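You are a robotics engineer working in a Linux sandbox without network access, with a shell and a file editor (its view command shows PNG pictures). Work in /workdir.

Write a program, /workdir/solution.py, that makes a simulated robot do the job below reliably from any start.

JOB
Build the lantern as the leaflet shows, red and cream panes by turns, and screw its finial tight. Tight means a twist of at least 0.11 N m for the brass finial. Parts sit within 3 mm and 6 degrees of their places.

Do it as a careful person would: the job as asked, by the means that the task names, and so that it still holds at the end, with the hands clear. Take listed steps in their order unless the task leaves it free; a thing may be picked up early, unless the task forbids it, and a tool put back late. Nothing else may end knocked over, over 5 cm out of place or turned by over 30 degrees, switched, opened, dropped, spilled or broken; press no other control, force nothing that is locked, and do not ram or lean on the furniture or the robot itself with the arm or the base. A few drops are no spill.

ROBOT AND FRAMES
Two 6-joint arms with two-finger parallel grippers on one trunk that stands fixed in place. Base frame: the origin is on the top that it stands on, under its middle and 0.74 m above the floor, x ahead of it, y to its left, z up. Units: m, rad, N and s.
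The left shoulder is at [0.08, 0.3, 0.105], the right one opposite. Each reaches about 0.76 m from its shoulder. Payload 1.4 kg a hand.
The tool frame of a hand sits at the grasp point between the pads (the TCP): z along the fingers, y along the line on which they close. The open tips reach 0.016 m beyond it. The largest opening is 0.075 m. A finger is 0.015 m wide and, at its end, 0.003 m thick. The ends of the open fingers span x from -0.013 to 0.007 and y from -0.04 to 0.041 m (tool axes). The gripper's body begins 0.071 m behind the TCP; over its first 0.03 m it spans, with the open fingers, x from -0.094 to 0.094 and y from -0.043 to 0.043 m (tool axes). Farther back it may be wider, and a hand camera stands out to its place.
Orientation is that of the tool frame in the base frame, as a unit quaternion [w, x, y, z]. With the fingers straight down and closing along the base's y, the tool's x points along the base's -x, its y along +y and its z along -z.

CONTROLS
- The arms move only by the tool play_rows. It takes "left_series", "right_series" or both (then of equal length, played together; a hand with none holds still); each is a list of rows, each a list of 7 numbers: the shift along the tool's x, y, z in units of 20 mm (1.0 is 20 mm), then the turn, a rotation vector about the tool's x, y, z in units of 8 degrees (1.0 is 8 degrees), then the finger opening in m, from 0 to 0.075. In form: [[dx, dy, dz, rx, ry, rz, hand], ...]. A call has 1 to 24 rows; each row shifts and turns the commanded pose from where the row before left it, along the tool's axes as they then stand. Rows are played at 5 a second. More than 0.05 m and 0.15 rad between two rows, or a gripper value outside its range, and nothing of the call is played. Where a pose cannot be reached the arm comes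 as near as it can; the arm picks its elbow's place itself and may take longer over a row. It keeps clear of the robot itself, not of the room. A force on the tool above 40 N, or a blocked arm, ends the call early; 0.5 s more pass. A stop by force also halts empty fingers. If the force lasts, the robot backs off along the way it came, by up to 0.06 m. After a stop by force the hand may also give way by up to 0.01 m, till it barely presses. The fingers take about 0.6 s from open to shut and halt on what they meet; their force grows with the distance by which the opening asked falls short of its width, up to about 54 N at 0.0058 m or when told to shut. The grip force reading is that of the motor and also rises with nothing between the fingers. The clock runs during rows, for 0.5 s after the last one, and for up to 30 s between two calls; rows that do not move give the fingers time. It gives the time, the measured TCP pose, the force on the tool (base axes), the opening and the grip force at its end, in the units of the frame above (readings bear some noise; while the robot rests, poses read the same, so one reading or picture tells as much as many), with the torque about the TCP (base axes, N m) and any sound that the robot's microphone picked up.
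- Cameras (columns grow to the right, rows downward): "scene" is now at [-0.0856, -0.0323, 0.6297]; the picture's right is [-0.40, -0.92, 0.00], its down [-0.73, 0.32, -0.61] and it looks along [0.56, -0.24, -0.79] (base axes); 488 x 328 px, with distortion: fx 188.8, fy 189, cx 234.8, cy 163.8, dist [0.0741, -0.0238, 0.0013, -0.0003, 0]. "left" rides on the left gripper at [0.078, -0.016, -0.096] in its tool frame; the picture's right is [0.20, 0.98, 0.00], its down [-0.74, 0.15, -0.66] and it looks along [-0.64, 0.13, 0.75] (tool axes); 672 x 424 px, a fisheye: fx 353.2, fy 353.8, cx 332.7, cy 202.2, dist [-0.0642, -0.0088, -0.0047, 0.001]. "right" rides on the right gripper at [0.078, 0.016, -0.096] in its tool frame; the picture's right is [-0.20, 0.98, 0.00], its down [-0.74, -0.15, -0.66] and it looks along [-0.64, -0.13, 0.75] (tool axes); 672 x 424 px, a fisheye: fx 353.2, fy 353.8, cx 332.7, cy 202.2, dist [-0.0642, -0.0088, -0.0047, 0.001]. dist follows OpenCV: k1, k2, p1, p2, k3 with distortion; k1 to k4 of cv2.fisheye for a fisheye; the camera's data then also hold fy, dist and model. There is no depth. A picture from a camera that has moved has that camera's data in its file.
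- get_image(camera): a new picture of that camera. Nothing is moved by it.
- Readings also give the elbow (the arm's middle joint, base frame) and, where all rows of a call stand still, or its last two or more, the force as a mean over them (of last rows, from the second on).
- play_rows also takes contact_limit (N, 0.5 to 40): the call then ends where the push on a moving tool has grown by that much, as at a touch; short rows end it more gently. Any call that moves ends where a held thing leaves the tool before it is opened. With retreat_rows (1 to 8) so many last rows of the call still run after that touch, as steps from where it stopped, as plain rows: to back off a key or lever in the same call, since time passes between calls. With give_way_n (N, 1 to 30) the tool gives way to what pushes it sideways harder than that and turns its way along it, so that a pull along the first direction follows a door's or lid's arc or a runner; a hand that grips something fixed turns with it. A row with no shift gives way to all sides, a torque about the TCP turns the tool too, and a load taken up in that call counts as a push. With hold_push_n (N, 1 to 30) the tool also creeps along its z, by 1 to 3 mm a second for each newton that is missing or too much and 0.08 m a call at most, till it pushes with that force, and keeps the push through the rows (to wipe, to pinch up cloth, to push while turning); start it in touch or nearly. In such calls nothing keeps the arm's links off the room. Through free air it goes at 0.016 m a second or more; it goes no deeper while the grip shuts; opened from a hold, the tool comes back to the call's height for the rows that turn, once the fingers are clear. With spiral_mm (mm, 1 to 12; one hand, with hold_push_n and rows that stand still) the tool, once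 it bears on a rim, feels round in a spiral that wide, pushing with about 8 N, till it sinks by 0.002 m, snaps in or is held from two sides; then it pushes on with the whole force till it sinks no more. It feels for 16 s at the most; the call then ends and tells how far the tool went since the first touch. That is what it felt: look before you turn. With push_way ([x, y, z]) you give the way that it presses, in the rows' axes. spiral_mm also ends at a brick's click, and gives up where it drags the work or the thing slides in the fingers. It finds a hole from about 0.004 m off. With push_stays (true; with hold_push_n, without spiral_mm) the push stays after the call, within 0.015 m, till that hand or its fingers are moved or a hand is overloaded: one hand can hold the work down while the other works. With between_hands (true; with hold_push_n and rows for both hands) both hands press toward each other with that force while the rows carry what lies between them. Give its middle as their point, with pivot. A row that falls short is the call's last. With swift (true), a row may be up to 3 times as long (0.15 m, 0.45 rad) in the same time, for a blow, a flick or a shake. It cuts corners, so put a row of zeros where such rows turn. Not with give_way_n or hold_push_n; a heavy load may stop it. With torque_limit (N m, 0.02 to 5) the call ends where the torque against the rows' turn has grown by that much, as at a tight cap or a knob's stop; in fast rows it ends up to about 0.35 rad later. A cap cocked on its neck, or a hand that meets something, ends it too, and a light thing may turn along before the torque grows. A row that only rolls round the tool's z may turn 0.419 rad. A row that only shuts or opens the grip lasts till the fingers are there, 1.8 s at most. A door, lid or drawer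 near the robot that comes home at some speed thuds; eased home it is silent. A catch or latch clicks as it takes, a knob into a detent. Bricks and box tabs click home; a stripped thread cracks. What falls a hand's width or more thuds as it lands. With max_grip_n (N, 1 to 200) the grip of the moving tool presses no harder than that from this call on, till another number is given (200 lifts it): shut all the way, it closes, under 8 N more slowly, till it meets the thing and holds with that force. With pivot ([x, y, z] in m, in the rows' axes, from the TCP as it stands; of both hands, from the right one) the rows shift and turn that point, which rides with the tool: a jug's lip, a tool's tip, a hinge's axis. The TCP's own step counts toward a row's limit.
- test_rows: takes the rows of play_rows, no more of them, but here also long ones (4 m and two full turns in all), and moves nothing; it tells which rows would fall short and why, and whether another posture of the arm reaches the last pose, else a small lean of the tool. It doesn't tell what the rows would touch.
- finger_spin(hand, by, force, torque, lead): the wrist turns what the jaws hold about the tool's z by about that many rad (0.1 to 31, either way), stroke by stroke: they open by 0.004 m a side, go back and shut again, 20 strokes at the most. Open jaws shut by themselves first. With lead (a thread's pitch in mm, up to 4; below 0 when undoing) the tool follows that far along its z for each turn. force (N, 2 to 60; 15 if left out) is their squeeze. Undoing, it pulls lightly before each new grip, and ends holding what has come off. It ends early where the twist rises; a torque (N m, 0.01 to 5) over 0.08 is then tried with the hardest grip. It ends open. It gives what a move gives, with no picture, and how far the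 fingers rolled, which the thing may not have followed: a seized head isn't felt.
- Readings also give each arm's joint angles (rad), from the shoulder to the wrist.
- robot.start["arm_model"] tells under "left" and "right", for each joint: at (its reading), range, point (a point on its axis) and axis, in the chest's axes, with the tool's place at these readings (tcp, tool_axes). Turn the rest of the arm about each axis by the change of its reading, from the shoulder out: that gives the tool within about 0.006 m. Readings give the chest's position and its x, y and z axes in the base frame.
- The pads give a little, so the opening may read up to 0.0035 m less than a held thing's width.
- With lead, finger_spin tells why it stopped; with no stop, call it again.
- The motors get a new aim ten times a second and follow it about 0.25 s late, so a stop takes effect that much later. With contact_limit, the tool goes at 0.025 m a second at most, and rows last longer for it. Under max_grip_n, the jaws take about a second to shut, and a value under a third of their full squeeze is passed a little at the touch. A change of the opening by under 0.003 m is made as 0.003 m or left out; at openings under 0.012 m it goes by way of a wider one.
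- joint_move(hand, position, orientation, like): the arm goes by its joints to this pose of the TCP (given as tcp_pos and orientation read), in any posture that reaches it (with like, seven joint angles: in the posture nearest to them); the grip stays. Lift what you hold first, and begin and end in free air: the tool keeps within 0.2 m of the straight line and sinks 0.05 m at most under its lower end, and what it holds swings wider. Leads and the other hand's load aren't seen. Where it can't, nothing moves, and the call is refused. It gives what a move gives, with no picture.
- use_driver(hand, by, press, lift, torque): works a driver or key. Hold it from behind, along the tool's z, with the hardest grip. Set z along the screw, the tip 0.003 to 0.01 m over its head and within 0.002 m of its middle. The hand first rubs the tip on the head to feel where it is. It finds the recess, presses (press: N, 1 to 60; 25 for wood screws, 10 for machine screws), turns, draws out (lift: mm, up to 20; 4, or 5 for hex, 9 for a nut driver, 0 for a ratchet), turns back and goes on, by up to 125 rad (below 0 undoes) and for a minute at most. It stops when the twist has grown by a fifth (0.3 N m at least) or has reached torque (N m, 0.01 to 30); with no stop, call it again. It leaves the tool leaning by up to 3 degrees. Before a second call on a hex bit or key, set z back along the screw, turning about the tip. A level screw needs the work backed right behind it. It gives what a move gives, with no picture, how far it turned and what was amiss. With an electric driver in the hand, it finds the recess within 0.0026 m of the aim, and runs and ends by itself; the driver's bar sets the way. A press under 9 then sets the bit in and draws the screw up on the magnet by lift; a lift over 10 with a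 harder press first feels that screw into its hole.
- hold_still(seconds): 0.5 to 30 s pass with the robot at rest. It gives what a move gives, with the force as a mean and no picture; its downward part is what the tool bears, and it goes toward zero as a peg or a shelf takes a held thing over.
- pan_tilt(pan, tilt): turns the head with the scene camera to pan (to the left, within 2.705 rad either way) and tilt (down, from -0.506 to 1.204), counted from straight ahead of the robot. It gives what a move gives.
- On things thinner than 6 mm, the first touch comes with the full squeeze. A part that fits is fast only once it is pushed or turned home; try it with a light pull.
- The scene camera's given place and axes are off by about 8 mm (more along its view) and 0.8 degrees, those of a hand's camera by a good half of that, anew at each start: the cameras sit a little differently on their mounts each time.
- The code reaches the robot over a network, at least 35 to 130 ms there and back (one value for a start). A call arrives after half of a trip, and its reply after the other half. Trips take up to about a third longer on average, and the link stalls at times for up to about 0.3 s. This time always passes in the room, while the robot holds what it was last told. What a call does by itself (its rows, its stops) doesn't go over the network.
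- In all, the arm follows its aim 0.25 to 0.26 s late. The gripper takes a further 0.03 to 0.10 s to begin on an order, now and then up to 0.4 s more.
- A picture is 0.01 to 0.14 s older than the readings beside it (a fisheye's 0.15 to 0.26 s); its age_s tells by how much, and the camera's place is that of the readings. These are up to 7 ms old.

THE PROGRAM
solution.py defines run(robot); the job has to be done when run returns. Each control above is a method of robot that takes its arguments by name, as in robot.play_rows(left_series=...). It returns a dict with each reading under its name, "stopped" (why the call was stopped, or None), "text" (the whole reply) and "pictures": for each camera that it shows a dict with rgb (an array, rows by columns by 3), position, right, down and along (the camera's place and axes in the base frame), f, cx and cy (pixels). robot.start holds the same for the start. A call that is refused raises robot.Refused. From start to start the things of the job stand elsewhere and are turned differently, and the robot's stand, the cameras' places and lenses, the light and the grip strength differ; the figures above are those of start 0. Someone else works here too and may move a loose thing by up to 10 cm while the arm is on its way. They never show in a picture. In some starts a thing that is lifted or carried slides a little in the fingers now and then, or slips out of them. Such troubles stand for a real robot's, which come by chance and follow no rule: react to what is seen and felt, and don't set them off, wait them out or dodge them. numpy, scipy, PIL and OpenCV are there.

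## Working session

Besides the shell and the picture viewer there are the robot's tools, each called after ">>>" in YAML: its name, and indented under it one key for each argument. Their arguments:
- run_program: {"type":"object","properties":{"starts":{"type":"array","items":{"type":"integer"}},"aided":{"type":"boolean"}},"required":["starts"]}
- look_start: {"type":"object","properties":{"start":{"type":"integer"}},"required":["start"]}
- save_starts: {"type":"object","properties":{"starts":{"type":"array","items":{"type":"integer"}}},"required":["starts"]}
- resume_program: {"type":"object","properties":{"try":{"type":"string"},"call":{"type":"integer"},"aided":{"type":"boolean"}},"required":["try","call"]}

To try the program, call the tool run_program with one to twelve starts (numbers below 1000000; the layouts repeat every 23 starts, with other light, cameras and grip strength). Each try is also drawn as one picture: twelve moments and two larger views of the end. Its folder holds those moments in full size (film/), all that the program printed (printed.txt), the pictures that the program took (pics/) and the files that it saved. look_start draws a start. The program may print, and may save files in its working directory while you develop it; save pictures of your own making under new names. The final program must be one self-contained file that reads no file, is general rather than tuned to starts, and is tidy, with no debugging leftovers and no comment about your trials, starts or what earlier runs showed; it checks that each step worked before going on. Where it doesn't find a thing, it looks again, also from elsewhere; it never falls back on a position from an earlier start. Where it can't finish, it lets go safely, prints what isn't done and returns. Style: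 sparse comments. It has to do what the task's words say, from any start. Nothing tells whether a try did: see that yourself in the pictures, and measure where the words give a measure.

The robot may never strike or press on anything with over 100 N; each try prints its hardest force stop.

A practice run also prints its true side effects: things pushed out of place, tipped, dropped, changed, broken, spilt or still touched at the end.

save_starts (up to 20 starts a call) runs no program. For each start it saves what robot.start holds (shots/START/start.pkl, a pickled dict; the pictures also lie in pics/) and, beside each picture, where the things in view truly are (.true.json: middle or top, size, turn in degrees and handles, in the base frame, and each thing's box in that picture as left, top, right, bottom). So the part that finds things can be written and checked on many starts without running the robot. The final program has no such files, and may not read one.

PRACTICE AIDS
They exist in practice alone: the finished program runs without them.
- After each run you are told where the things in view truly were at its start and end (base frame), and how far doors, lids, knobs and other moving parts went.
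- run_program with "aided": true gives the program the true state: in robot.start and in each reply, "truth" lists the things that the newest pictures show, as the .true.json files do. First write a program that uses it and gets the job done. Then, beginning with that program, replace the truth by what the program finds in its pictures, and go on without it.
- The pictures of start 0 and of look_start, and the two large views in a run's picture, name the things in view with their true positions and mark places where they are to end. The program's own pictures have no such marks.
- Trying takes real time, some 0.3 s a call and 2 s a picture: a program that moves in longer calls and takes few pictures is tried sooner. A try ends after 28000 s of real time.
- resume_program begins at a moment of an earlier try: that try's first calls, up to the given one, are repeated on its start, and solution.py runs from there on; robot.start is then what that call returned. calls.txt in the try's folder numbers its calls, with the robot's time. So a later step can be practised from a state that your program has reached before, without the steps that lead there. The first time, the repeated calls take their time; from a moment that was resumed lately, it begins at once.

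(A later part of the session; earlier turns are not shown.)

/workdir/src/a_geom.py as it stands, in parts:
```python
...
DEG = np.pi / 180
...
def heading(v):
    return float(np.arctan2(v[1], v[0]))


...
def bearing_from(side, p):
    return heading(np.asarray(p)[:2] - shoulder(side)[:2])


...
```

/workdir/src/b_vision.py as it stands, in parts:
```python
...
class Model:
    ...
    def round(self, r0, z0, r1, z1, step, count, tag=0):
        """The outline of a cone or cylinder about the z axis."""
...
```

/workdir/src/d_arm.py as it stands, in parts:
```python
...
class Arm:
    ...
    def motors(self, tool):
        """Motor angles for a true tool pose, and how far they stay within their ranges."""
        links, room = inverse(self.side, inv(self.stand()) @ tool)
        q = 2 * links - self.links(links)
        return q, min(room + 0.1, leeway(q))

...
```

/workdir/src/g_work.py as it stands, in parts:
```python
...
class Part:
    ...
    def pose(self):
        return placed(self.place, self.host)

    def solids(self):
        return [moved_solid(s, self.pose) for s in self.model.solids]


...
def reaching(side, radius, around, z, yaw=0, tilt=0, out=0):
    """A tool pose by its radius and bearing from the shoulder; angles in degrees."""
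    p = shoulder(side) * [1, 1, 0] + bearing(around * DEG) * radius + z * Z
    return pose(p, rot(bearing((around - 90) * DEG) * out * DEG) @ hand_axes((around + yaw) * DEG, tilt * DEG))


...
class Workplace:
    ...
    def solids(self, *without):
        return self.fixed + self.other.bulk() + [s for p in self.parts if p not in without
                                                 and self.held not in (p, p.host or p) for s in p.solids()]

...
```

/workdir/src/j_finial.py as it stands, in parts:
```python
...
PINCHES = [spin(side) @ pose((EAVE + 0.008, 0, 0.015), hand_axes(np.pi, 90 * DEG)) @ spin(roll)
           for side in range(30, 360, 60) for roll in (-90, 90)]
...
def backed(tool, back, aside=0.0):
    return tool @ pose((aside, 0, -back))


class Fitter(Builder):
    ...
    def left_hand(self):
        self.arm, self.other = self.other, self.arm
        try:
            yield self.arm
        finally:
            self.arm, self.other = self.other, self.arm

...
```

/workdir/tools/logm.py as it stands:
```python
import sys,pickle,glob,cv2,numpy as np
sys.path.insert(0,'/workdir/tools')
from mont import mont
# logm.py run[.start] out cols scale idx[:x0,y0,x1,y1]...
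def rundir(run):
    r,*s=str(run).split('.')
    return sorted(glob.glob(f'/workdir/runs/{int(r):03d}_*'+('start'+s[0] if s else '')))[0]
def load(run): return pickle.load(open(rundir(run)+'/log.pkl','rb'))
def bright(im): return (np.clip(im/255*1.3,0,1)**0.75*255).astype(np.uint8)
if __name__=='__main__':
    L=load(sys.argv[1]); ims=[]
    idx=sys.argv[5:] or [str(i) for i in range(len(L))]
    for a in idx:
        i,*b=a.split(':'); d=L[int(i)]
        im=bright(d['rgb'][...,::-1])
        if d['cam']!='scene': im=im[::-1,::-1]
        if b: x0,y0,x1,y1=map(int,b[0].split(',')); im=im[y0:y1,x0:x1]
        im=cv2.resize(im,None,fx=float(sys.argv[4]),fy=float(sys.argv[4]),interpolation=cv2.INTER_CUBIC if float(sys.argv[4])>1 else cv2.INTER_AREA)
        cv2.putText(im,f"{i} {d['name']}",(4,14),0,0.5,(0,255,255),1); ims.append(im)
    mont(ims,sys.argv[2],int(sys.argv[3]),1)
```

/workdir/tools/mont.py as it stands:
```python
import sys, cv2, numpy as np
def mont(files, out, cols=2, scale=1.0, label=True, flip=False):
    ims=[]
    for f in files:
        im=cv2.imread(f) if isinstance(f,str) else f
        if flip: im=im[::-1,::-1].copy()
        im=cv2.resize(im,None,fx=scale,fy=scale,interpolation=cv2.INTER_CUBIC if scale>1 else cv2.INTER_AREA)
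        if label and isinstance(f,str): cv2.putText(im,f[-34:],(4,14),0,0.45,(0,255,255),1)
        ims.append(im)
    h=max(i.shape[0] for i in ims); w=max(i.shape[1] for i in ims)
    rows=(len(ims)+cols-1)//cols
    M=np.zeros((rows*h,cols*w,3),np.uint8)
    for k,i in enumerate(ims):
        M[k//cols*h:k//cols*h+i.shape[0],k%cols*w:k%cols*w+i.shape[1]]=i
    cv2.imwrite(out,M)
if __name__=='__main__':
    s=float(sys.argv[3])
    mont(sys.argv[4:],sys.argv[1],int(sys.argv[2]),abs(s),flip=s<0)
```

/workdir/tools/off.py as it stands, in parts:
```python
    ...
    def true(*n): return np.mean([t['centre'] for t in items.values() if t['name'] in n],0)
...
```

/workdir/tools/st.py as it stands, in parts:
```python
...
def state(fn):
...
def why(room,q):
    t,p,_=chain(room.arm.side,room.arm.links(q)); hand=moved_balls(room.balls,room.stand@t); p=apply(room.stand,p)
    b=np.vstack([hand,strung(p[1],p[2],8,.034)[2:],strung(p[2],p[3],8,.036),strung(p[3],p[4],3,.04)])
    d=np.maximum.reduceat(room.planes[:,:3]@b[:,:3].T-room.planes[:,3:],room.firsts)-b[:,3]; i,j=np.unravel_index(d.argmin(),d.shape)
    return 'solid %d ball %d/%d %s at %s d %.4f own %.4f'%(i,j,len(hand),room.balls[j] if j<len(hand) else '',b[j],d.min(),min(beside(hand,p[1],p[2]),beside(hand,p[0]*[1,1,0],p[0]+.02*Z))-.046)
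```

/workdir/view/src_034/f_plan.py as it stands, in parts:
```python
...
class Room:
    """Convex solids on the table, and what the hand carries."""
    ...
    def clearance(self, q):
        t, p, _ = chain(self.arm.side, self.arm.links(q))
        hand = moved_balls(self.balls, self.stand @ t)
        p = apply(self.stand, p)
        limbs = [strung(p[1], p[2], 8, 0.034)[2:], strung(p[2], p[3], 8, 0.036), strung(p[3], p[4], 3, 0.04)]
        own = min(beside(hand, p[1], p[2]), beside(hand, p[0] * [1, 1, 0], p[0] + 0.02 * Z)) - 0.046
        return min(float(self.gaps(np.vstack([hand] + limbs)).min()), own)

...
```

```bash
cd /workdir && cat src/j_finial.py src/k_job.py src/z_run.py; cat dev/hooks.py dev/trace.py dev/fin.py dev/p2.py
```

```text
# ---------------------------------------------------------------- the finial

EAVE = BASE_R * np.cos(30 * DEG)
UNKNOWN_ARM = np.r_[[18 * MM] * 3, [4 * DEG] * 3]
PINCHES = [spin(side) @ pose((EAVE + 0.008, 0, 0.015), hand_axes(np.pi, 90 * DEG)) @ spin(roll)
           for side in range(30, 360, 60) for roll in (-90, 90)]
TURNING = hold(0.02, 44, 0.005)
THREAD, TIGHT = 0.0065, 0.21


def backed(tool, back, aside=0.0):
    return tool @ pose((aside, 0, -back))


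class Fitter(Builder):
    def __init__(self, robot):
        super().__init__(robot)
        self.steadied = self.tight = False

    @contextlib.contextmanager
    def left_hand(self):
        self.arm, self.other = self.other, self.arm
        try:
            yield self.arm
        finally:
            self.arm, self.other = self.other, self.arm

    def steady_roof(self):
        """The frame sways, so the left hand holds the roof by its eave while the finial is turned."""
        self.open_to(OPEN)
        self.travel(reaching("right", 0.25, bearing_from("right", self.base.pose[:3, 3]) / DEG - 55, 0.2, 0, 15))
        with self.left_hand() as arm:
            room = Room(arm, self.solids(), None, 0.024)
            pinch = easiest([(0, self.roof.pose @ g) for g in PINCHES], lambda t: strain(room, [t, backed(t, 0.11, 0.02)]))[1]
            if pinch is None:
                raise Trouble("the left hand can't get at the roof")
            self.learn_left_arm(pinch)
            self.open_to(0.024)
            arm.sync()
            for back in (0.02, 0.0, -0.003):
                arm.slide(backed(pinch, back), step=0.004, pace=0.15, rest=0)
                arm.settle(backed(pinch, back))
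                arm.play([], rest=2)
                f = fit(arm.picture(), self.lantern(), self.base.pose, NEARBY, WIDE)
                arm.origin = self.base.pose @ inv(f.pose) @ arm.origin
                if back > 0:
                    continue
                self.steadied = 0.002 < arm.grip(0, max_grip_n=50, rest=6) < 0.008
                if self.steadied:
                    return
                arm.grip(0.024)
        raise Trouble("the left hand gets no hold of the roof")

    def learn_left_arm(self, pinch):
        """Learns the left arm's errors from how the lantern looks on the way to it."""
        arm = self.arm
        arm.grip(OPEN)
        pics, seen = [arm.picture(18)], []
        for back, aside in ((0.11, 0.02), (0.08, 0.02), (0.03, 0.0)):
            self.travel(backed(pinch, back, aside))
            pic = arm.picture(10)
            f = hunt(pic, self.lantern(), self.base.pose, pic.pose, UNKNOWN_ARM / (3 if seen else 1))
            if f.seen < 120 or f.match < 0.42:
                raise Lost(self.base)
            pics, seen = pics + [pic], seen + [(pic, f)]
            place, = calibrate(arm, [seen], camera_on_hand("left", pics))
            arm.origin = level(self.base.pose) @ inv(place) @ arm.origin

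    def withdraw_left(self):
        with self.left_hand() as arm:
            if self.steadied:
                arm.relax()
                arm.grip(0.009, rest=6)
                arm.grip(0.022, rest=2)
                self.steadied = False
            if arm.tool[2, 2] > -0.5:
                arm.slide(backed(arm.tool, 0.05), step=0.005, pace=0.2, rest=0)
                self.travel(reaching("left", 0.24, 10, 0.225, 0, 19))

    def see_finial(self):
        """How far the finial stands above the hub."""
        pic = self.arm.picture()
        self.see_roof(pic)
        f = fit(pic, FINIAL, self.finial.pose, np.r_[0.5 * MM, 0.5 * MM, 2 * MM, [0.3 * DEG] * 3], WIDE)
        if f.match > 0.35:
            self.finial.leave(pose(Z * max(HUB_TOP, (inv(self.roof.pose) @ f.pose)[2, 3])), self.roof)
        return self.finial.place[2, 3] - HUB_TOP

    def round_finial(self, yaw):
        p = apply(self.base.pose, Z * (ROOF_Z + 0.001 + self.finial.place[2, 3]))
        return flat(p[0], p[1], bearing_from("right", p) + yaw * DEG, p[2]) @ TURNING

    def swing_to(self, yaw, **options):
        now = wrap(heading(self.arm.tool[:3, 2]) - heading(self.round_finial(0)[:3, 2])) / DEG
        yaws = np.linspace(now, yaw, 2 + int(abs(yaw - now) / 4.5))[1:]
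        return self.arm.follow([self.arm.motors(self.round_finial(y))[0] for y in yaws], rest=0, **options)

    def stroke(self, start, end, pace):
        """Turns the finial by one swing of the wrist; true where the twist stops it."""
        arm = self.arm
        self.swing_to(start)
        arm.steer(ORIGIN, self.round_finial(start)[:3, 3], [MM, 1.5 * MM, 1.5 * MM])
        held = abs(arm.grip(0, max_grip_n=28, rest=5) - 2 * FINIAL_R) < 0.004
        stopped = held and not self.swing_to(end, pace=pace, torque_limit=TIGHT) and "torque" in (arm.reply["stopped"] or "")
        arm.relax()
        arm.grip(0.042, rest=3)
        if not held:
            raise Lost(self.finial)
        return stopped

    def screw_finial(self):
        self.open_to(0.042)
        self.travel(self.round_finial(30))
        stops = 0
        for n in range(48):
            if stops or n % 4 == 0:
                self.arm.sync()
                left = self.see_finial()
            if stops and left > 0.001:
                self.stroke(-40, 52, 0.5)
                stops = 0
            stops = stops + 1 if self.stroke(54, -42, 1.0 if left > 0.0018 else 0.5) else 0
            if stops == 2:
                self.tight = True
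                return self.lift_hand()
        raise Trouble("the finial doesn't come tight")

    def fit_finial(self):
        seat = pose(Z * (HUB_TOP + THREAD))
        if not self.steadied:
            self.steady_roof()
        if self.finial.host is None:
            if self.held is None:
                self.fetch(self.finial, self.roof.pose @ seat)
            self.put(seat, self.roof)
        self.screw_finial()


# ---------------------------------------------------------------- the whole job

class Job(Fitter):
    def __init__(self, robot):
        super().__init__(robot)
        self.mishaps = (Trouble, robot.Refused)
        self.surveyed, self.strays = False, []

    def regain(self):
        """After a mishap, lifts the hand and looks where the loose parts are now."""
        self.arm.sync()
        self.check_grip()
        self.lift_hand()
        if not self.steadied:
            self.withdraw_left()
        if not self.surveyed:
            return
        if self.held is None:
            self.open_to(OPEN)
        table = TableMap(self.look_round())
        self.check_grip()
        loose = [p for p in (self.base, self.roof, self.candle, self.finial) if p.host is None]
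        for part in loose + [p for p in self.strays if p not in loose]:
            if part is not self.held:
                self.locate(part, table, [(part.place, part.host)])
        self.strays = []

    def work(self):
        """Takes the job up wherever it stands."""
        if not self.surveyed:
            self.survey()
            self.surveyed = True
        self.build_frame()
        self.fit_finial()

    def persevere(self, tries=14):
        for attempt in range(tries):
            try:
                if attempt:
                    self.regain()
                return self.work()
            except self.mishaps as mishap:
                print(f"Setback: {mishap}.")
                if isinstance(mishap, Lost):
                    self.strays.append(mishap.part)

    def stand_down(self):
        """Puts down what is still held, and takes both hands away."""
        with contextlib.suppress(*self.mishaps):
            self.check_grip()
            if self.held is not None:
                self.set_down(self.held.pose)
        with contextlib.suppress(*self.mishaps):
            if self.held is not None:
                self.arm.lower(ORIGIN, 0.02)
                self.let_go(self.arm.tool @ self.in_hand)
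        with contextlib.suppress(*self.mishaps):
            self.withdraw_left()
        with contextlib.suppress(*self.mishaps):
            if self.surveyed:
                self.travel(reaching("right", 0.22, bearing_from("right", self.base.pose[:3, 3]) / DEG - 60, 0.22, 0, 19))

    def report(self):
        loose = collections.Counter(p.name for p in self.parts if p.host is None and p is not self.base)
        if self.tight:
            print("The lantern is built and its finial is tight.")
        elif self.surveyed:
            print("Not done:", *(f"{count} x {name} not fitted," for name, count in loose.items()), "finial not tight.")
        else:
            print("Not done: the parts were not all found, so nothing is built.")


def run(robot):
    job = Job(robot)
    job.rise()
    job.persevere()
    job.stand_down()
    job.report()


# ================================================================ development only
import pickle, time
np.set_printoptions(precision=4, suppress=True, linewidth=190)
LOG = []
REC = []
NAME = ['']
VERB = [True]
def tr(items, name): return [t for t in items if name in t['name']]
def dump():
    pickle.dump(LOG, open('log.pkl', 'wb')); pickle.dump(REC, open('rec.pkl', 'wb'))
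def _picture(self, margin=4):
    r = self.robot.get_image(camera=self.side); d = dict(r['pictures'][self.side])
    d.update(name=NAME[0], cam=self.side, truth=r.get('truth'), q=self.q, slack=self.slack, g=self.width, errors=self.errors.copy(), origin=self.origin, time=self.reply['time_s'], rec=len(REC), fits=[])
    LOG.append(d); self.truth = r.get('truth')
    pic = Picture(d); pic.q, pic.slack, pic.width = self.q, self.slack, self.width; pic.index = len(LOG) - 1
    self.place(pic, margin); return pic
Arm.picture = _picture
def scene(robot):
    r = robot.get_image(camera='scene'); d = dict(r['pictures']['scene']); d.update(name=NAME[0], cam='scene', truth=r.get('truth'), fits=[]); LOG.append(d); return r.get('truth')
_fit = fit
def fit(pics, model, guess, spread, *a, **k):
    f = _fit(pics, model, guess, spread, *a, **k)
    if NAME[0] != 'survey' and hasattr(pics, 'index') and not isinstance(pics, (list, tuple)):
        name = next((n for n, v in globals().items() if v is model), '?')
        LOG[pics.index]['fits'].append(dict(model=name, guess=guess, spread=spread, pose=f.pose, match=f.match, seen=f.seen, marks=f.marks[:, :3].astype(np.float32), hits=f.hits))
    return f
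_read = Arm.read
def _logread(self, reply):
    _read(self, reply)
    extra = [l for l in reply['text'].split('\n') if l and not l.startswith(('time_s', 'left_', 'right_', 'chest', 'head pan', 'right joints allow', 'left joints allow'))]
    REC.append(dict(name=NAME[0], side=self.side, t=reply['time_s'], q=self.q, aim=getattr(self, 'aim', None), f=self.force, T=self.torque, g=self.width, gf=reply[self.side + '_grip_force'], tool=self.tool, extra=extra))
    if VERB[0] and len(REC) > 2 and (extra or reply.get('stopped')): say('   [%s %.1f]' % (NAME[0], reply['time_s']), *extra)
Arm.read = _logread
def mm(v): return np.round(np.asarray(v) / MM, 1)
def six(d): return np.round(np.asarray(d) / np.r_[[MM] * 3, [DEG] * 3], 1)
def show(a, tag=''):
    t = a.tool
    print(tag, 't', a.reply['time_s'], 'p', mm(t[:3, 3]), 'aim-q', None if a.aim is None else np.round((a.aim - a.q) / DEG, 1), 'F', a.force, 'T', a.torque, 'g', a.width, a.reply[a.side + '_grip_force'])
def run(robot):
    try: probe(robot)
    finally: dump()
import traceback
OUT=open('trace.txt','w')
def say(*a): print(*a,file=OUT); OUT.flush()
CALLS=[0]
class Counted:
    def __init__(s,r): s.r=r; s.start=r.start; s.Refused=r.Refused
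    def __getattr__(s,n):
        f=getattr(s.r,n)
        def g(**k):
            o=f(**k); CALLS[0]+=1; return o
        return g
MID={'base':.016,'candle':.032,'post':.073,'pane':.066,'roof':.034,'finial':.0205}
def truth_of(a,name,near,within=.06):
    c=[t for t in (getattr(a,'truth',None) or []) if t['name'].endswith(name) and length(np.array(t['centre'])-near)<within]
    return min(c,key=lambda t:length(np.array(t['centre'])-near)) if c else None
def tcheck(w,part,t):
    p=apply(t,Z*MID[part.name]); u=truth_of(w.arm,part.name,p)
    if not u: return 'no truth'
    return 'true-est %s tilt %s/%.1f'%(mm(np.array(u['centre'])-p-OFF[0]),u['tilt'],lean(t)/DEG)
OFF=[np.zeros(3)]
LAST=[None]
_fit2=fit
def fit(*a,**k):
    LAST[0]=_fit2(*a,**k); return LAST[0]
def wrap_method(cls,name,before=None,after=None):
    f=getattr(cls,name)
    def g(self,*a,**k):
        b=before(self,*a,**k) if before else None
        try: r=f(self,*a,**k)
        except Trouble as e:
            if after:
                try: after(self,b,e,*a,**k)
                except Exception: pass
            raise
        if after: after(self,b,r,*a,**k)
        return r
    setattr(cls,name,g)
lf=lambda:'%.2f/%d'%(LAST[0].match,LAST[0].seen)
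now=lambda a:'t%.0f c%d'%(a.reply['time_s'],CALLS[0])
def _take(w,part,g):
    NAME[0]='take '+part.name; say('TAKE',part.name,mm(part.pose[:2,3]),'tilt %d h %.3f'%(round(np.arccos(-g[2,2])/DEG),g[2,3]),now(w.arm))
wrap_method(Hand,'take',_take,lambda w,b,r,*a:say('  taken',r or '',w.arm.width,w.arm.reply['right_grip_force']))
wrap_method(Hand,'see',lambda w,p:p.pose,lambda w,b,r,p:p.host is None and say('  see',len(LOG)-1,six(gap(b,LAST[0].pose)),lf(),tcheck(w,p,LAST[0].pose)))
def _sl(w,b,r,pic):
    u=truth_of(w.arm,'lantern base',w.base.pose[:3,3],.2)
    d=np.array(u['centre'])-apply(w.base.pose,Z*.016) if u else None
    if u and length(d)<.008: OFF[0]=d
    say('  lantern',pic.index,six(gap(b,LAST[0].pose)),lf(),'true-est',mm(d) if u else None)
wrap_method(Hand,'see_lantern',lambda w,p:w.base.pose,_sl)
wrap_method(Hand,'see_held',lambda w,p,*a:w.in_hand,lambda w,b,r,pic,*a:say('  held',pic.index,six(gap(pic.tool@b,LAST[0].pose)),lf(),'used' if b is not w.in_hand else 'kept',tcheck(w,w.held,pic.tool@w.in_hand)))
CUR={}
def _put(w,seat,host): NAME[0]='put '+w.held.name; CUR.update(w=w,seat=seat,part=w.held,host=host); say(' PUT',now(w.arm))
wrap_method(Hand,'put',_put,lambda w,b,r,seat,host:say('  DONE',r or '',tcheck(w,CUR['part'],placed(seat,host))))
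def _steer(a,b,r,tip,goal,*x,**k):
    if not r: say('  steer failed',mm(goal-apply(a.tool,tip)),(a.q/DEG).round(),now(a))
wrap_method(Arm,'steer',None,_steer)
def _rel(a,tip):
    w=CUR['w']; c=unit(a.tool[:3,1]*[1,1,0]); return mm(np.array([c,np.cross(Z,c),Z])@(apply(a.tool,tip)-(placed(CUR['seat'],CUR['host']))[:3,3]))
def _lower(a,b,r,tip,h):
    if b is not None: say('  lower',b,'->',_rel(a,tip),r,'F',a.force[2],now(a))
wrap_method(Arm,'lower',lambda a,tip,h:_rel(a,tip) if NAME[0].startswith('put') else None,_lower)
def save(w,fn):
    pickle.dump(dict(arms=[{k:getattr(a,k) for k in('errors','origin','doubt','slack','opening','load')} for a in sorted((w.arm,w.other),key=lambda a:a.side)],extra={k:getattr(w,k) for k in('berths','steadied','tight','surveyed')},errors=w.arm.errors,slack=w.arm.slack,opening=w.arm.opening,fixed=w.fixed,off=OFF[0],held=w.parts.index(w.held) if w.held else None,in_hand=w.in_hand,
        parts=[(p.name,next(n for n,v in globals().items() if v is p.model),p.place,w.parts.index(p.host) if p.host else None) for p in w.parts]),open(fn,'wb'))
def restore(w,fn):
    d=pickle.load(open(fn,'rb')); w.arm.errors,w.arm.slack,w.arm.opening,w.fixed,OFF[0],w.in_hand=d['errors'],d['slack'],d['opening'],d['fixed'],d['off'],d['in_hand']
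    w.arm.doubt=0.0; w.surveyed=True; w.__dict__.update(d.get('extra',{}))
    if 'arms' in d:
        for a,v in zip((w.other,w.arm),d['arms']): a.__dict__.update(v)
    else: w.fixed=w.fixed[:-1]
    w.parts=[Part(n,globals()[m],t) for n,m,t,h in d['parts']]
    for p,(n,m,t,h) in zip(w.parts,d['parts']): p.host=None if h is None else w.parts[h]
    one=lambda n:[p for p in w.parts if p.name==n]
    w.base,w.roof,w.candle,w.finial=(one(n)[0] for n in('base','roof','candle','finial')); w.posts,w.panes=one('post'),one('pane')
    w.held=None if d['held'] is None else w.parts[d['held']]; CALLS[0]=int(fn.split('_c')[-1].split('.')[0])
wrap_method(Hand,'see_roof',None,lambda w,b,r,pic:say('  roof',pic.index,six(gap(pose(Z*ROOF_Z),same_turn(w.roof.place,np.eye(4)))),lf()))
wrap_method(Fitter,'see_finial',None,lambda w,b,r:say('  gap',r if isinstance(r,Exception) else mm(r),lf(),ftruth(w),now(w.arm)))
wrap_method(Fitter,'stroke',None,lambda w,b,r,*a:r and say('  stroke',a,r,now(w.arm)))

def _mark(name):
    def before(w,*a,**k):
        NAME[0]=name
        if w.surveyed and w.arm.side=='right': save(w,'state_c%d.pkl'%CALLS[0])
        if name!='install': say('*',name,now(w.arm))
    return before
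for _n in('survey','install','draw_base_near','straighten_panes','steady_roof','fetch','screw_finial','regain','stand_down'): wrap_method(Job,_n,_mark(_n) if _n!='fetch' else (lambda w,p,t:p.name=='finial' and _mark('fetch')(w)))
def _why(w,b,r,*a):
    if isinstance(r,Exception): say('!',repr(r),now(w.arm),'<',' '.join('%s:%d'%(f.name,f.lineno) for f in traceback.extract_tb(r.__traceback__)[1:] if f.name!='g'))
wrap_method(Job,'work',None,_why); wrap_method(Job,'regain',None,_why)
wrap_method(Job,'locate',lambda w,p,*a:p.pose,lambda w,b,r,p,*a:say('  locate',p.name,r or '',six(gap(b,p.pose)),p.host and p.host.name,tcheck(w,p,p.pose)))
def _slants(w,b,r):
    out=[]; T=[t for d in LOG[-5:] for t in d['truth'] or []]; bs=[t for t in T if t['name']=='lantern base']
    if bs:
        B=same_turn(flat(*bs[0]['centre'][:2],bs[0]['yaw']*DEG),w.base.pose)
        for pane in w.panes:
            u=[(x,t['tilt']) for t in T if t['name'].endswith('silk pane') for x in [apply(inv(B@pane.place),t['centre'])] if length(x-Z*.065)<.009]
            out.append(int(np.sign(u[-1][0][0])*u[-1][1]) if u else None)
    say('! slants',len(LOG)-5,r if isinstance(r,Exception) else np.array(r)/DEG,'true',out)
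wrap_method(Job,'slants',None,_slants)
def ftruth(w):
    u=[t for t in w.arm.truth if t['name']=='brass finial']; r=[t for t in w.arm.truth if t['name']=='lantern roof']
    return [(t['centre'],t['yaw'],t['tilt']) for t in u+r]
def rd(w,tag,top):
    a=w.arm; t=a.tool@w.in_hand
    lag=(a.aim-a.q-a.friction(a.q)[0])/DEG if a.aim is not None else np.zeros(6)
    say(tag,mm(t[:3,3]-top),'lean %.1f yaw %.1f'%(lean(t)/DEG,wrap(heading(a.tool[:3,2])-bearing_from('right',top))/DEG),'lag',lag.round(1),'F',a.force,'T',a.torque,a.width,now(a),a.reply['stopped'] or '')
def offs(robot):
    T=scene(robot); b=[t for t in T if t['name']=='lantern base']
    if not b: return 'no base'
    b=b[0]; B=flat(*b['centre'][:2],b['yaw']*DEG); out=['base %s %s'%(b['centre'][:2],b['yaw'])]
    for t in T:
        for n,pl,h in(('post',socket_place,.073),('pane',slot_place,.066)):
            if t['name'].endswith(n) and 'model' not in t['name']:
                d=[apply(inv(B@pl(k)),t['centre'])-Z*h for k in range(6)]; k=np.argmin([length(x) for x in d]); out.append('%s%d %s %s'%(n[:2],k,(d[k]/MM).round().astype(int),t['tilt']))
        if t['name']=='lantern roof': out.append('roof %s yaw %.0f tilt %s'%((apply(inv(B),t['centre'])/MM).round(),wrap((t['yaw']-b['yaw'])*DEG,60*DEG)/DEG,t['tilt']))
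    return ' | '.join(out)
def pinch(w,k,roll,back=0,depth=.010):
    return w.roof.pose@spin(30+60*k)@pose((BASE_R*np.cos(30*DEG)+.016-depth+back,0,.016),hand_axes(np.pi,90*DEG))@spin(roll)
def probe(robot):
    robot=Counted(robot); w=Job(robot); NAME[0]='survey'
    try:
        w.rise(); w.persevere(4); w.stand_down(); w.report(); say(offs(robot))
    except Exception as e:
        print('ERROR',NAME[0],repr(e)); say(traceback.format_exc()); scene(robot); w.arm.picture()
    print(now(w.arm))
```

View /workdir/start0/pics/000_scene.png

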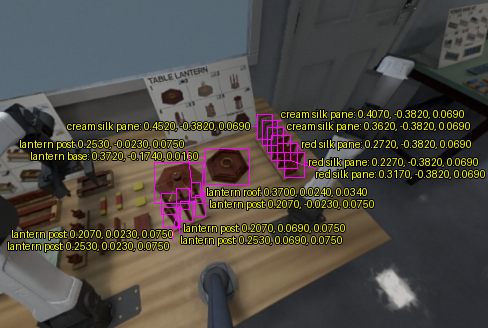

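```bash
cd /workdir && ls runs | tail -12; ls runs/040_start15 runs/040_start15/film | head -60; cat tools/core.py tools/st.py tools/fits.py tools/brief.py; cp -r src src_040
```

```text
036_start8
037_start8
038_start8
039_start8
040_start14
040_start15
040_start16
040_start17
040_start2
040_start24
040_start27
040_start3
runs/040_start15:
calls.txt
film
film.png
log.pkl
pics
printed.txt
rec.pkl
solution.py
state_c1007.pkl
state_c101.pkl
state_c1016.pkl
state_c135.pkl
state_c169.pkl
state_c203.pkl
state_c235.pkl
state_c295.pkl
state_c340.pkl
state_c42.pkl
state_c626.pkl
state_c662.pkl
state_c703.pkl
state_c731.pkl
state_c769.pkl
state_c77.pkl
state_c860.pkl
state_c872.pkl
state_c906.pkl
state_c915.pkl
state_c937.pkl
state_c946.pkl
state_c972.pkl
state_c981.pkl
trace.txt

runs/040_start15/film:
00_0s.png
01_38s.png
02_115s.png
03_165s.png
04_238s.png
05_330s.png
06_518s.png
07_708s.png
08_873s.png
09_1019s.png
10_1258s.png
11_1346s.png
import sys,glob,pickle
sys.path.insert(0,'/workdir/tools')
for _f in sorted(glob.glob('/workdir/src/[a-y]_*.py')): exec(compile(open(_f).read(),_f,'exec'))
from logm import load,bright,rundir
from mont import mont
np.set_printoptions(precision=4,suppress=True,linewidth=190)
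def draw(pic,items,scale=2,crop=True,text='',pad=12):
    im=cv2.resize(bright(pic.rgb[...,::-1]),None,fx=scale,fy=scale,interpolation=cv2.INTER_CUBIC); allu=[]
    cs,_=cv2.findContours(cv2.resize(pic.blind,None,fx=scale,fy=scale,interpolation=cv2.INTER_NEAREST),cv2.RETR_LIST,cv2.CHAIN_APPROX_NONE); cv2.drawContours(im,cs,-1,(255,100,0),1)
    for it in items:
        if isinstance(it,Fit): u=pic.project(apply(it.pose,it.marks[:,:3])); h=it.hits
        else:
            mk=outline(pic,it[0],it[1]); u=pic.project(apply(it[1],mk[:,:3])); h=np.full(len(u),2)
        allu.append(u)
        for q,k in zip(u,h):
            x,y=np.rint((q+0.5)*scale-0.5).astype(int); cv2.circle(im,(int(x),int(y)),1 if scale>1.5 else 0,[(255,0,255),(0,255,0),(255,255,0)][int(k)],-1)
    if crop and len(allu) and len(np.vstack(allu)):
        u=np.vstack(allu); a=np.maximum((u.min(0)-pad)*scale,0).astype(int); b=((u.max(0)+pad)*scale).astype(int); im=im[a[1]:b[1],a[0]:b[0]]
    im=np.ascontiguousarray(im[::-1,::-1] if pic.fisheye else im)
    cv2.putText(im,text,(3,12),0,0.42,(0,255,255),1); return im
def tr(d,name): return [t for t in d['truth'] if t['name']==name]
class _R: pass
def offline_arm(side='right'):
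    r=_R(); r.start={side+'_joint angles':[0,.4,0,1.3,1.3,1.5,0],side+'_contact_force':[0]*3,side+'_torque':[0]*3,side+'_gripper_width':.075}
    return Arm(r,side)
def picof(a,d,margin=5,own=False):
    if own: a.errors=d['errors']; a.origin=d.get('origin',np.eye(4))
    pic=Picture(d); pic.q,pic.slack,pic.width=d['q'],d.get('slack',0),d['g']; pic.d=d; a.place(pic,margin); return pic
from core import *
def state(fn):
    d=pickle.load(open(fn,'rb')); w=Job.__new__(Job); w.berths={'post':[],'pane':[]}; w.__dict__.update(d.get('extra',{})); w.arm=offline_arm(); w.robot=None
    w.arm.errors,w.arm.slack,w.arm.opening,w.fixed,w.in_hand=d['errors'],d['slack'],d['opening'],d['fixed'],d['in_hand']
    w.arm.doubt=0.0; w.other=offline_arm('left'); w.other.q=w.other.motors(reaching('left',.24,40,.225,0,19))[0]
    if 'arms' in d:
        for a,v in zip((w.other,w.arm),d['arms']): a.__dict__.update(v)
    else: w.fixed=w.fixed[:-1]
    w.parts=[Part(n,globals()[m],t) for n,m,t,h in d['parts']]
    for p,(n,m,t,h) in zip(w.parts,d['parts']): p.host=None if h is None else w.parts[h]
    one=lambda n:[p for p in w.parts if p.name==n]
    w.base,w.roof,w.candle,w.finial=(one(n)[0] for n in('base','roof','candle','finial')); w.posts,w.panes=one('post'),one('pane')
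    w.held=None if d['held'] is None else w.parts[d['held']]; return w
def why(room,q):
    t,p,_=chain(room.arm.side,room.arm.links(q)); hand=moved_balls(room.balls,room.stand@t); p=apply(room.stand,p)
    b=np.vstack([hand,strung(p[1],p[2],8,.034)[2:],strung(p[2],p[3],8,.036),strung(p[3],p[4],3,.04)])
    d=np.maximum.reduceat(room.planes[:,:3]@b[:,:3].T-room.planes[:,3:],room.firsts)-b[:,3]; i,j=np.unravel_index(d.argmin(),d.shape)
    return 'solid %d ball %d/%d %s at %s d %.4f own %.4f'%(i,j,len(hand),room.balls[j] if j<len(hand) else '',b[j],d.min(),min(beside(hand,p[1],p[2]),beside(hand,p[0]*[1,1,0],p[0]+.02*Z))-.046)
import sys; sys.path.insert(0,'/workdir/tools')
from core import *
# fits.py run out cols scale idx[:x0,y0,x1,y1]...   draws logged fits
L=load(sys.argv[1]); a=offline_arm(); ims=[]; sc=float(sys.argv[4])
for arg in sys.argv[5:]:
    i,*b=arg.split(':'); d=L[int(i)]
    if d['cam']=='scene': im=cv2.resize(bright(d['rgb'][...,::-1]),None,fx=sc,fy=sc,interpolation=cv2.INTER_CUBIC)
    else:
        p=picof(offline_arm(d["cam"]),d,4,own=True); fs=[]; last={}
        for f in d.get('fits',[]): last[(f['model'],)+tuple((f['guess'][:2,3]/.02).round())]=f
        for f in last.values(): fs.append(Fit(f['pose'],0,0,f['match'],f['seen'],f['marks'].astype(float),f['hits']))
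        im=draw(p,fs,sc,False)
    if b: x0,y0,x1,y1=(int(int(v)*sc) for v in b[0].split(',')); im=np.ascontiguousarray(im[y0:y1,x0:x1])
    cv2.putText(im,f"{i} {d['name']} "+' '.join('%s %.2f/%d'%(f['model'],f['match'],f['seen']) for f in d.get('fits',[])[-2:]),(3,13),0,.45,(0,255,255),1); ims.append(im)
mont(ims,sys.argv[2],int(sys.argv[3]),1)
import sys,re,glob
# one line per step: taps, notable events
for d in sys.argv[1:]:
  for f in sorted(glob.glob('/workdir/runs/%s*/trace.txt'%d)):
    print('==',f.split('/')[-2]); out=[]; cur=None
    for l in open(f):
        l=l.rstrip()
        if l.startswith('TAKE'):
            cur=[l.split()[1][:4],0,0,l.split()[-1]]; out.append(cur)
        elif cur and l.startswith('  lower') and ' False' in l and not cur[2]: cur[1]+=1
        elif cur and l.startswith('  lower') and ' True' in l: cur[2]=1
        elif cur and 'steer failed' in l: cur.append('S')
        elif l.startswith('   [') and 'torque grew' not in l or l.startswith('!'): out.append([l[:170]])
        elif l.startswith('base ['): out.append(['\n'+l])
    print(' '.join(('%s%d%s'%(o[0],o[1],''.join(o[4:])) if len(o)>1 else '\n'+o[0]+'\n') for o in out).replace('\n\n','\n'))
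```

View /workdir/runs/040_start15/film.png

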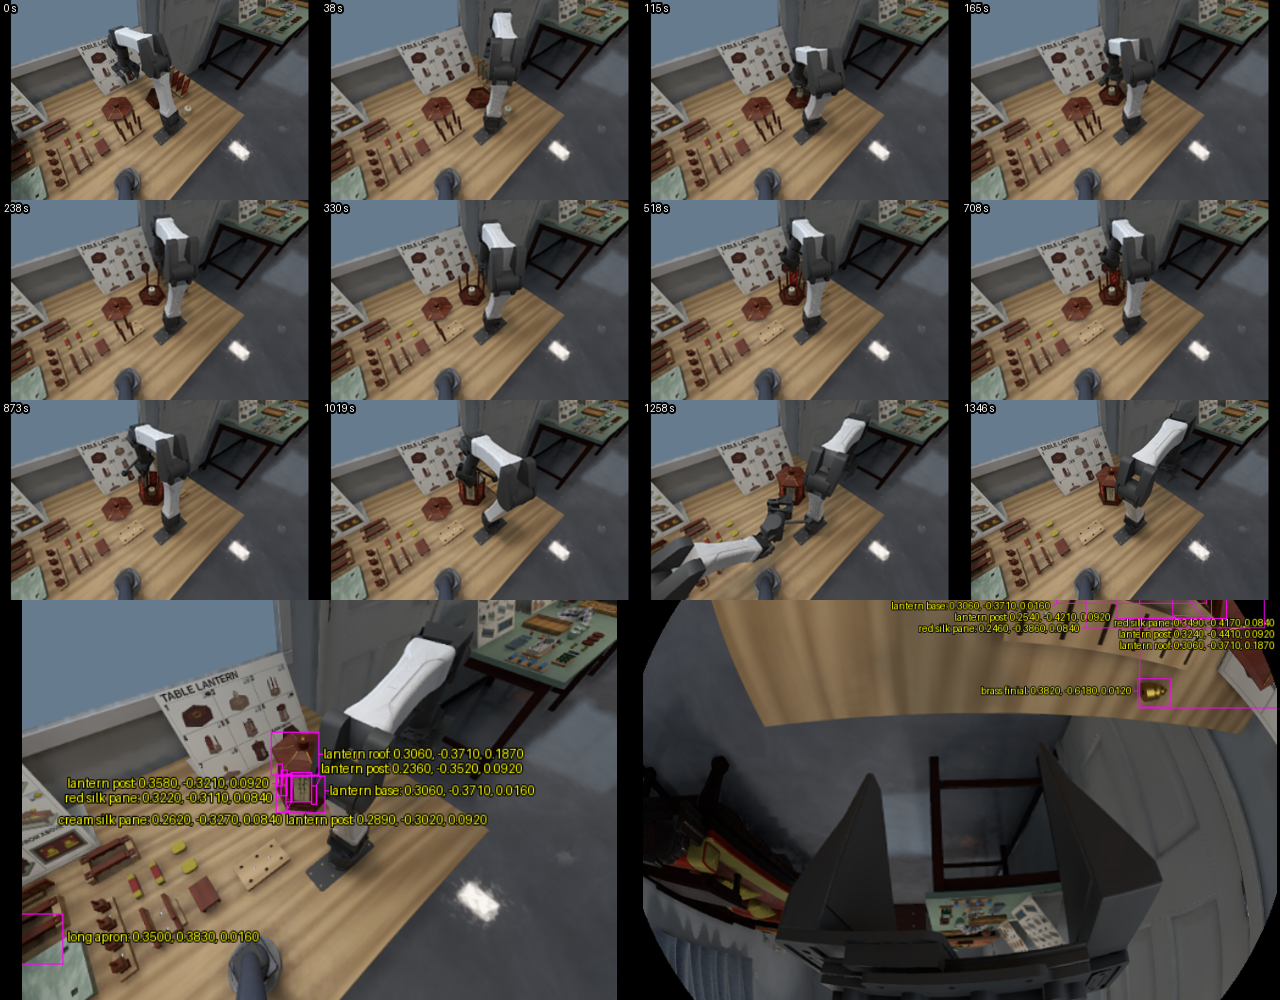

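```bash
cd /workdir && grep -n -A25 'steady_roof' runs/040_start15/trace.txt | cut -c1-220 | head -60; for s in 3 14 24 27 15 2 17; do grep -h '^base \[' runs/040_start$s/trace.txt | cut -c1-40; done
```

```text
234:* steady_roof t1107 c906
235:   [steady_roof 1131.2] left hand out of reach, approached as far as the arm can: row 5 (row 5: the arm would meet the other arm; short by 0.004 m and 0.035 rad) the right upper arm leant on something, up to 14 N
236:! Trouble('the hand was stopped on its way') t1112 c915 < work:2149 fit_finial:2108 steady_roof:2014 learn_left_arm:2037 travel:1411
237-* regain t1112 c915
238-   [regain 1132.0] the right upper arm leant on something, up to 14 N
239-   [regain 1133.6] right hand out of reach, approached as far as the arm can: row 5 (row 5: the arm would meet the other arm; short by 0.012 m and 0.035 rad) the right upper arm leant on something, up to 13 N
240-   [regain 1134.4] the right upper arm leant on something, up to 10 N
241-  locate base  [-0.8  0.2 -0.5  0.   0.2  0.1] None true-est [-10.6   6.2   0.5] tilt 0/0.2
242-  locate finial  [ 0.7 -0.7  0.4 -0.  -0.   0. ] None no truth
243:* steady_roof t1171 c937
244:   [steady_roof 1194.5] left hand out of reach, approached as far as the arm can: row 5 (row 5: the arm would meet the other arm; short by 0.004 m and 0.035 rad) the right upper arm leant on something, up to 12 N
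245:! Trouble('the hand was stopped on its way') t1180 c946 < work:2149 fit_finial:2108 steady_roof:2014 learn_left_arm:2037 travel:1411
246-* regain t1180 c946
247-   [regain 1195.3] the right upper arm leant on something, up to 13 N
248-   [regain 1197.3] right hand out of reach, approached as far as the arm can: row 7 (row 7: the arm would meet the other arm; short by 0.003 m and 0.017 rad) the right upper arm leant on something, up to 16 N
249-   [regain 1198.1] the right upper arm leant on something, up to 15 N
250-   [regain 1201.3] the right upper arm leant on something, up to 8 N
251-  locate base  [ 0.9  0.1  0.3  0.  -0.3 -0. ] None true-est [-11.1   5.5   0.1] tilt 0/0.1
252-  locate finial  [ 0.9  1.4  1.3 -0.  -0.1 -0. ] None true-est [-13.1   6.7   3.7] tilt 90/89.7
253:* steady_roof t1240 c972
254:   [steady_roof 1262.7] left hand out of reach, approached as far as the arm can: row 5 (row 5: the arm would meet the other arm; short by 0.005 m and 0.035 rad) the right upper arm leant on something, up to 11 N
255:! Trouble('the hand was stopped on its way') t1248 c981 < work:2149 fit_finial:2108 steady_roof:2014 learn_left_arm:2037 travel:1411
256-* regain t1248 c981
257-   [regain 1263.5] the right upper arm leant on something, up to 12 N
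258-   [regain 1266.1] the right upper arm leant on something, up to 16 N
259-   [regain 1266.9] the right upper arm leant on something, up to 14 N
260-   [regain 1270.1] the right upper arm leant on something, up to 10 N
261-  locate base  [ 0.7 -1.2  0.3 -0.1  0.  -0.1] None true-est [-12.4   5.9  -0.1] tilt 0/0.2
262-  locate finial  [ 0.3 -2.2 -2.1  0.  -0.  -0. ] None no truth
263:* steady_roof t1311 c1007
264:   [steady_roof 1334.8] left hand out of reach, approached as far as the arm can: row 5 (row 5: the arm would meet the other arm; short by 0.004 m and 0.035 rad) the right upper arm leant on something, up to 11 N
265:! Trouble('the hand was stopped on its way') t1320 c1016 < work:2149 fit_finial:2108 steady_roof:2014 learn_left_arm:2037 travel:1411
266-* stand_down t1320 c1016
267-   [stand_down 1335.6] the right upper arm leant on something, up to 11 N
268-   [stand_down 1338.9] the right upper arm leant on something, up to 4 N
269-base [0.306, -0.371] 164.0 | po5 [-1  0  0] 0 | pa2 [ 1 -1  0] 0 | po4 [0 0 0] 0 | pa3 [0 1 0] 0 | pa4 [0 1 0] 0 | po0 [1 1 0] 0 | pa1 [ 0 -1  0] 0 | po1 [0 0 0] 0 | pa0 [-1  0  0] 0 | pa5 [0 1 0] 0 | roof [  0.  -0.
base [0.318, -0.197] 82.0 | po3 [1 1 0] 
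base [0.313, -0.187] 144.0 | po0 [0 1 0]
base [0.314, -0.196] -96.0 | po4 [0 0 0]
base [0.303, -0.219] -102.0 | po4 [0 0 0
base [0.306, -0.371] 164.0 | po5 [-1  0 
base [0.313, -0.219] 73.0 | po1 [ -4 -15
base [0.274, -0.14] 38.0 | po4 [1 0 0] 0
```

```bash
cd /workdir && python3 -c "
import cv2
im=cv2.imread('runs/040_start15/film/10_1258s.png'); print(im.shape)
h,w=im.shape[:2]
c=im[int(h*.15):int(h*.9),int(w*.25):int(w*.85)]
cv2.imwrite('view/a.png',cv2.resize(c,None,fx=900/c.shape[1],fy=900/c.shape[1],interpolation=cv2.INTER_CUBIC))
"
cat > /tmp/t1.py <<'E'
import sys; sys.path.insert(0,'/workdir/tools')
from st import *
w=state('/workdir/runs/040_start15/state_c906.pkl')
R=pickle.load(open('/workdir/runs/040_start15/rec.pkl','rb'))
for i,r in enumerate(R):
    if r['name']=='steady_roof' and 1105<r['t']<1135: print(i,r['side'],r['t'],(r['q']/DEG).round(),(r['tool'][:3,3]*1000).round(),r['tool'][:3,2].round(2),r['tool'][:3,0].round(2),r['extra'])
print(w.roof.pose)
E
python3 /tmp/t1.py
```

```text
(400, 640, 3)
799 right 1111.9 [-71.  -7.  93.  81.  89.   2.] [ 140. -536.  202.] [ 0.09 -0.25 -0.96] [-0.31  0.91 -0.26] []
800 left 1113.1 [-40. -12.  92.  81.  90.   1.] [239. 450. 224.] [ 0.24  0.21 -0.95] [-0.71 -0.62 -0.32] []
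801 left 1121.0 [ 65.  10. 124. -43. 121.  70.] [ 324. -155.  215.] [ 0.82 -0.57 -0.03] [-0.54 -0.76 -0.35] []
802 left 1123.1 [ 87.  27. 121. -59. 130.  90.] [ 164. -249.  162.] [ 0.68 -0.73 -0.  ] [-0.73 -0.68 -0.01] []
803 left 1126.5 [ 84.  30. 115. -53. 127.  92.] [ 189. -270.  161.] [ 0.69 -0.72 -0.01] [-0.72 -0.69 -0.01] []
804 left 1131.2 [ 77.  35. 107. -52. 116.  92.] [ 233. -294.  174.] [ 0.64 -0.77  0.03] [-0.77 -0.64  0.02] ['left hand out of reach, approached as far as the arm can: row 5 (row 5: the arm would meet the other arm; short by 0.004 m and 0.035 rad)', 'the right upper arm leant on something, up to 14 N']
[[ 0.9585  0.2851 -0.0017  0.317 ]
 [-0.2851  0.9585  0.0011 -0.3767]
 [ 0.002  -0.0006  1.      0.1531]
 [ 0.      0.      0.      1.    ]]
```

View /workdir/view/a.png

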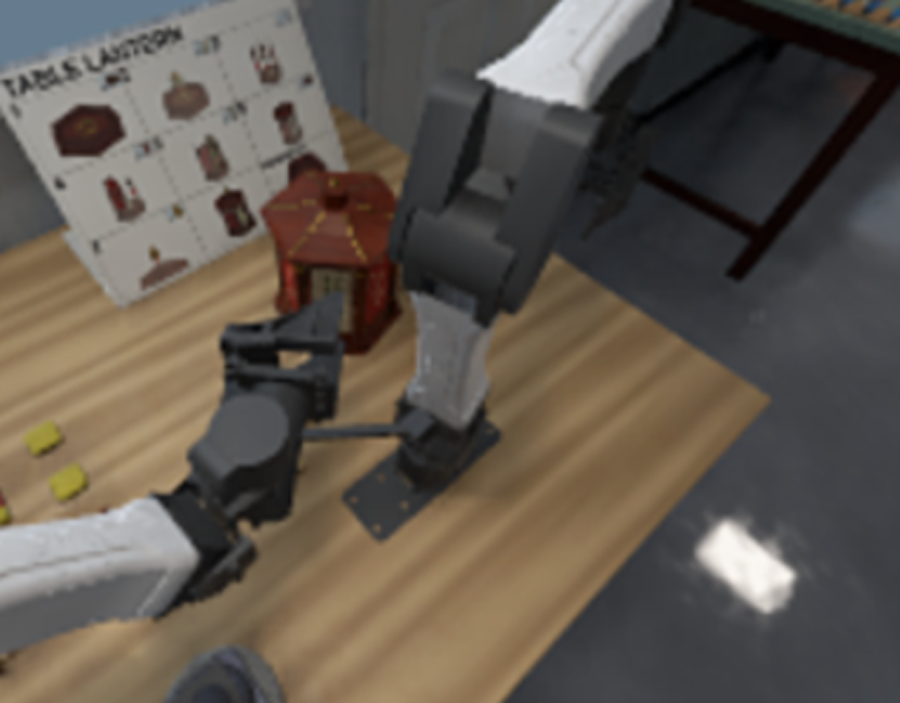

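```bash
cd /workdir && cat > /tmp/t1.py <<'E'
import sys; sys.path.insert(0,'/workdir/tools')
from st import *
for run,c in (('040_start15',906),):
    w=state('/workdir/runs/%s/state_c%d.pkl'%(run,c))
    w.arm.q=w.arm.motors(reaching("right", 0.25, bearing_from("right", w.base.pose[:3, 3]) / DEG - 55, 0.2, 0, 15))[0]
    with w.left_hand() as arm:
        room=Room(arm,w.solids(),None,.024)
        for g in PINCHES:
            t=w.roof.pose@g
            o=[]
            for b,s in((0,0),(.03,0),(.08,.02),(.11,.02)):
                q,sp=arm.motors(backed(t,b,s)); o.append('%.2f/%.0f'%(sp,room.clearance(q)*1000))
            q,sp=arm.motors(t)
            print('%.0f'%(heading(t[:3,2])/DEG),'cam %.0f'%(heading(t[:3,0])/DEG),(q/DEG).round(),o,why(room,q) if sp>-.1 else '')
E
python3 /tmp/t1.py; grep -h 'TAKE base' -A12 runs/040_start15/trace.txt | head -20; python3 - <<'E'
import json,glob
for f in sorted(glob.glob('/workdir/shots/*/pics/000_scene.true.json'),key=lambda f:int(f.split('/')[3])):
    T=json.load(open(f)); T=T if isinstance(T,list) else T.get('things',T)
    g=lambda n:[t['centre'][:2] for t in T if t['name']==n][:1]
    print(f.split('/')[3],'base',g('lantern base'),'roof',g('lantern roof'),'candle',[t['centre'][:2] for t in T if 'candle' in t['name']],'fin',g('brass finial'))
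E
```

```text
-167 cam 103 [ 52.  85.  14. 171.  24. -90.] ['-7.96/-16', '-8.31/-17', '-8.47/-17', '-8.89/-16'] 
-167 cam -77 [ 49.  85.  14. 171.  27.  90.] ['-5.93/7', '-6.28/7', '-7.37/7', '-7.79/6'] 
-107 cam 163 [ 50.  64.  51. -26.  34.  90.] ['0.41/4', '0.49/22', '0.45/42', '0.39/33'] solid 40 ball 3/270 [-0.005   0.0147  0.016   0.    ] at [ 0.3422 -0.3095  0.1534  0.    ] d 0.0042 own 0.2188
-107 cam -17 [ 56.  46.  85. -43.  39. -90.] ['0.49/4', '0.49/22', '0.49/4', '0.44/-5'] solid 40 ball 120/270 [ 0.007  -0.0147  0.016   0.    ] at [ 0.3441 -0.31    0.1534  0.    ] d 0.0042 own 0.2334
-47 cam -137 [ 76.  40.  97. -48. 120.  90.] ['0.49/4', '0.49/-14', '0.49/-1', '0.49/20'] solid 42 ball 2/270 [0.007  0.0147 0.016  0.    ] at [ 0.2627 -0.3295  0.1533  0.    ] d 0.0042 own 0.2297
-47 cam 43 [ 84.  49.  79. -40. 128. -90.] ['0.49/-7', '0.49/-7', '0.49/7', '0.49/-4'] solid 9 ball 268/270 [-0.044 -0.    -0.14   0.038] at [ 0.1286 -0.2416  0.1676  0.038 ] d -0.0072 own 0.2340
13 cam -77 [ 90.  85.  14. 172. 167. -90.] ['-4.41/-0', '-4.58/-6', '-5.37/-26', '-5.62/-35'] 
13 cam 103 [ 89.  85.  14. 172. 168.  90.] ['-6.45/-10', '-6.62/-14', '-6.48/-21', '-6.73/-28'] 
73 cam -17 [ 81.  86.  14. 171. 115. -90.] ['-10.24/7', '-11.05/6', '-12.71/6', '-13.58/5'] 
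73 cam 163 [ 76.  86.  14. 171. 120.  90.] ['-11.47/-7', '-12.27/-10', '-13.37/-16', '-14.25/-18'] 
133 cam 43 [ 66.  86.  14. 171.  71. -90.] ['-11.99/-37', '-12.88/-38', '-14.23/-43', '-15.19/-44'] 
133 cam -137 [ 61.  86.  14. 171.  76.  90.] ['-11.22/3', '-12.11/3', '-13.81/3', '-14.77/3'] 
TAKE base [ 269.6 -399.6] tilt 4 h 0.038 t131 c77
  see 24 [-0.4  0.2 -0.5  0.2  0.3  0.1] 0.89/312 true-est [-11.3   5.7   0.5] tilt 0/0.3
  see 25 [ 0.6 -0.8  0.3 -0.2 -0.1 -0.1] 0.87/247 true-est [-12.2   5.6   0.3] tilt 0/0.3
  held 26 [ 0.1 -0.1  0.  -0.1 -0.   0.1] 0.75/289 used true-est [-11.5   5.7  -1. ] tilt 1/0.8
  taken  0.0452 38.2
  see 27 [-0.4 -1.4 -0.2 -0.2  0.2  0.1] 0.89/308 true-est [-11.9   5.3   0.2] tilt 0/0.2
TAKE post [ 169.4 -177.5] tilt 14 h 0.133 t163 c101
  see 28 [ 0.3  0.5 -0.7  0.3 -0.3  0. ] 0.63/113 true-est [-12.4   4.4   0.7] tilt 0/0.4
  see 29 [ 0.6  1.  -0.2 -0.2  0.1 -0. ] 0.62/111 true-est [-13.    3.1   1. ] tilt 0/0.2
  held 30 [-0.2 -0.3  0.  -0.2  0.2 -0. ] 0.63/84 used true-est [-13.9   3.    1. ] tilt 0/0.3
  taken  0.0118 42.9
 PUT t181 c112
  lantern 31 [-0.1  0.1 -0.1  0.3 -0.2 -0. ] 0.91/94 true-est [-11.8   5.3   0.4]
0 base [[0.372, -0.174]] roof [[0.37, 0.024]] candle [[0.133, -0.448]] fin [[0.34, -0.464]]
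2 base [[0.409, -0.203]] roof [[0.399, 0.027]] candle [[0.261, -0.203]] fin [[0.412, -0.493]]
3 base [[0.348, -0.185]] roof [[0.378, 0.026]] candle [[0.206, -0.153]] fin [[0.383, -0.504]]
5 base [[0.269, -0.208]] roof [[0.406, 0.029]] candle [[0.419, -0.281]] fin [[0.396, -0.481]]
7 base [[0.36, -0.206]] roof [[0.365, 0.031]] candle [[0.148, -0.435]] fin [[0.277, -0.491]]
8 base [[0.386, -0.192]] roof [[0.414, 0.037]] candle [[0.177, -0.303]] fin [[0.237, -0.494]]
11 base [[0.232, -0.317]] roof [[0.401, -0.091]] candle [[0.437, -0.59]] fin [[0.241, -0.577]]
14 base [[0.279, -0.198]] roof [[0.394, 0.023]] candle [[0.438, -0.482]] fin [[0.276, -0.492]]
15 base [[0.258, -0.394]] roof [[0.354, -0.147]] candle [[0.075, -0.446]] fin [[0.382, -0.618]]
16 base [[0.395, -0.203]] roof [[0.392, 0.031]] candle [[0.263, -0.476]] fin [[0.41, -0.501]]
17 base [[0.249, -0.163]] roof [[0.398, 0.068]] candle [[0.462, -0.433]] fin [[0.337, -0.423]]
24 base [[0.351, -0.182]] roof [[0.379, 0.028]] candle [[0.135, -0.446]] fin [[0.432, -0.474]]
27 base [[0.397, -0.191]] roof [[0.409, 0.035]] candle [[0.177, -0.232]] fin [[0.366, -0.474]]
```

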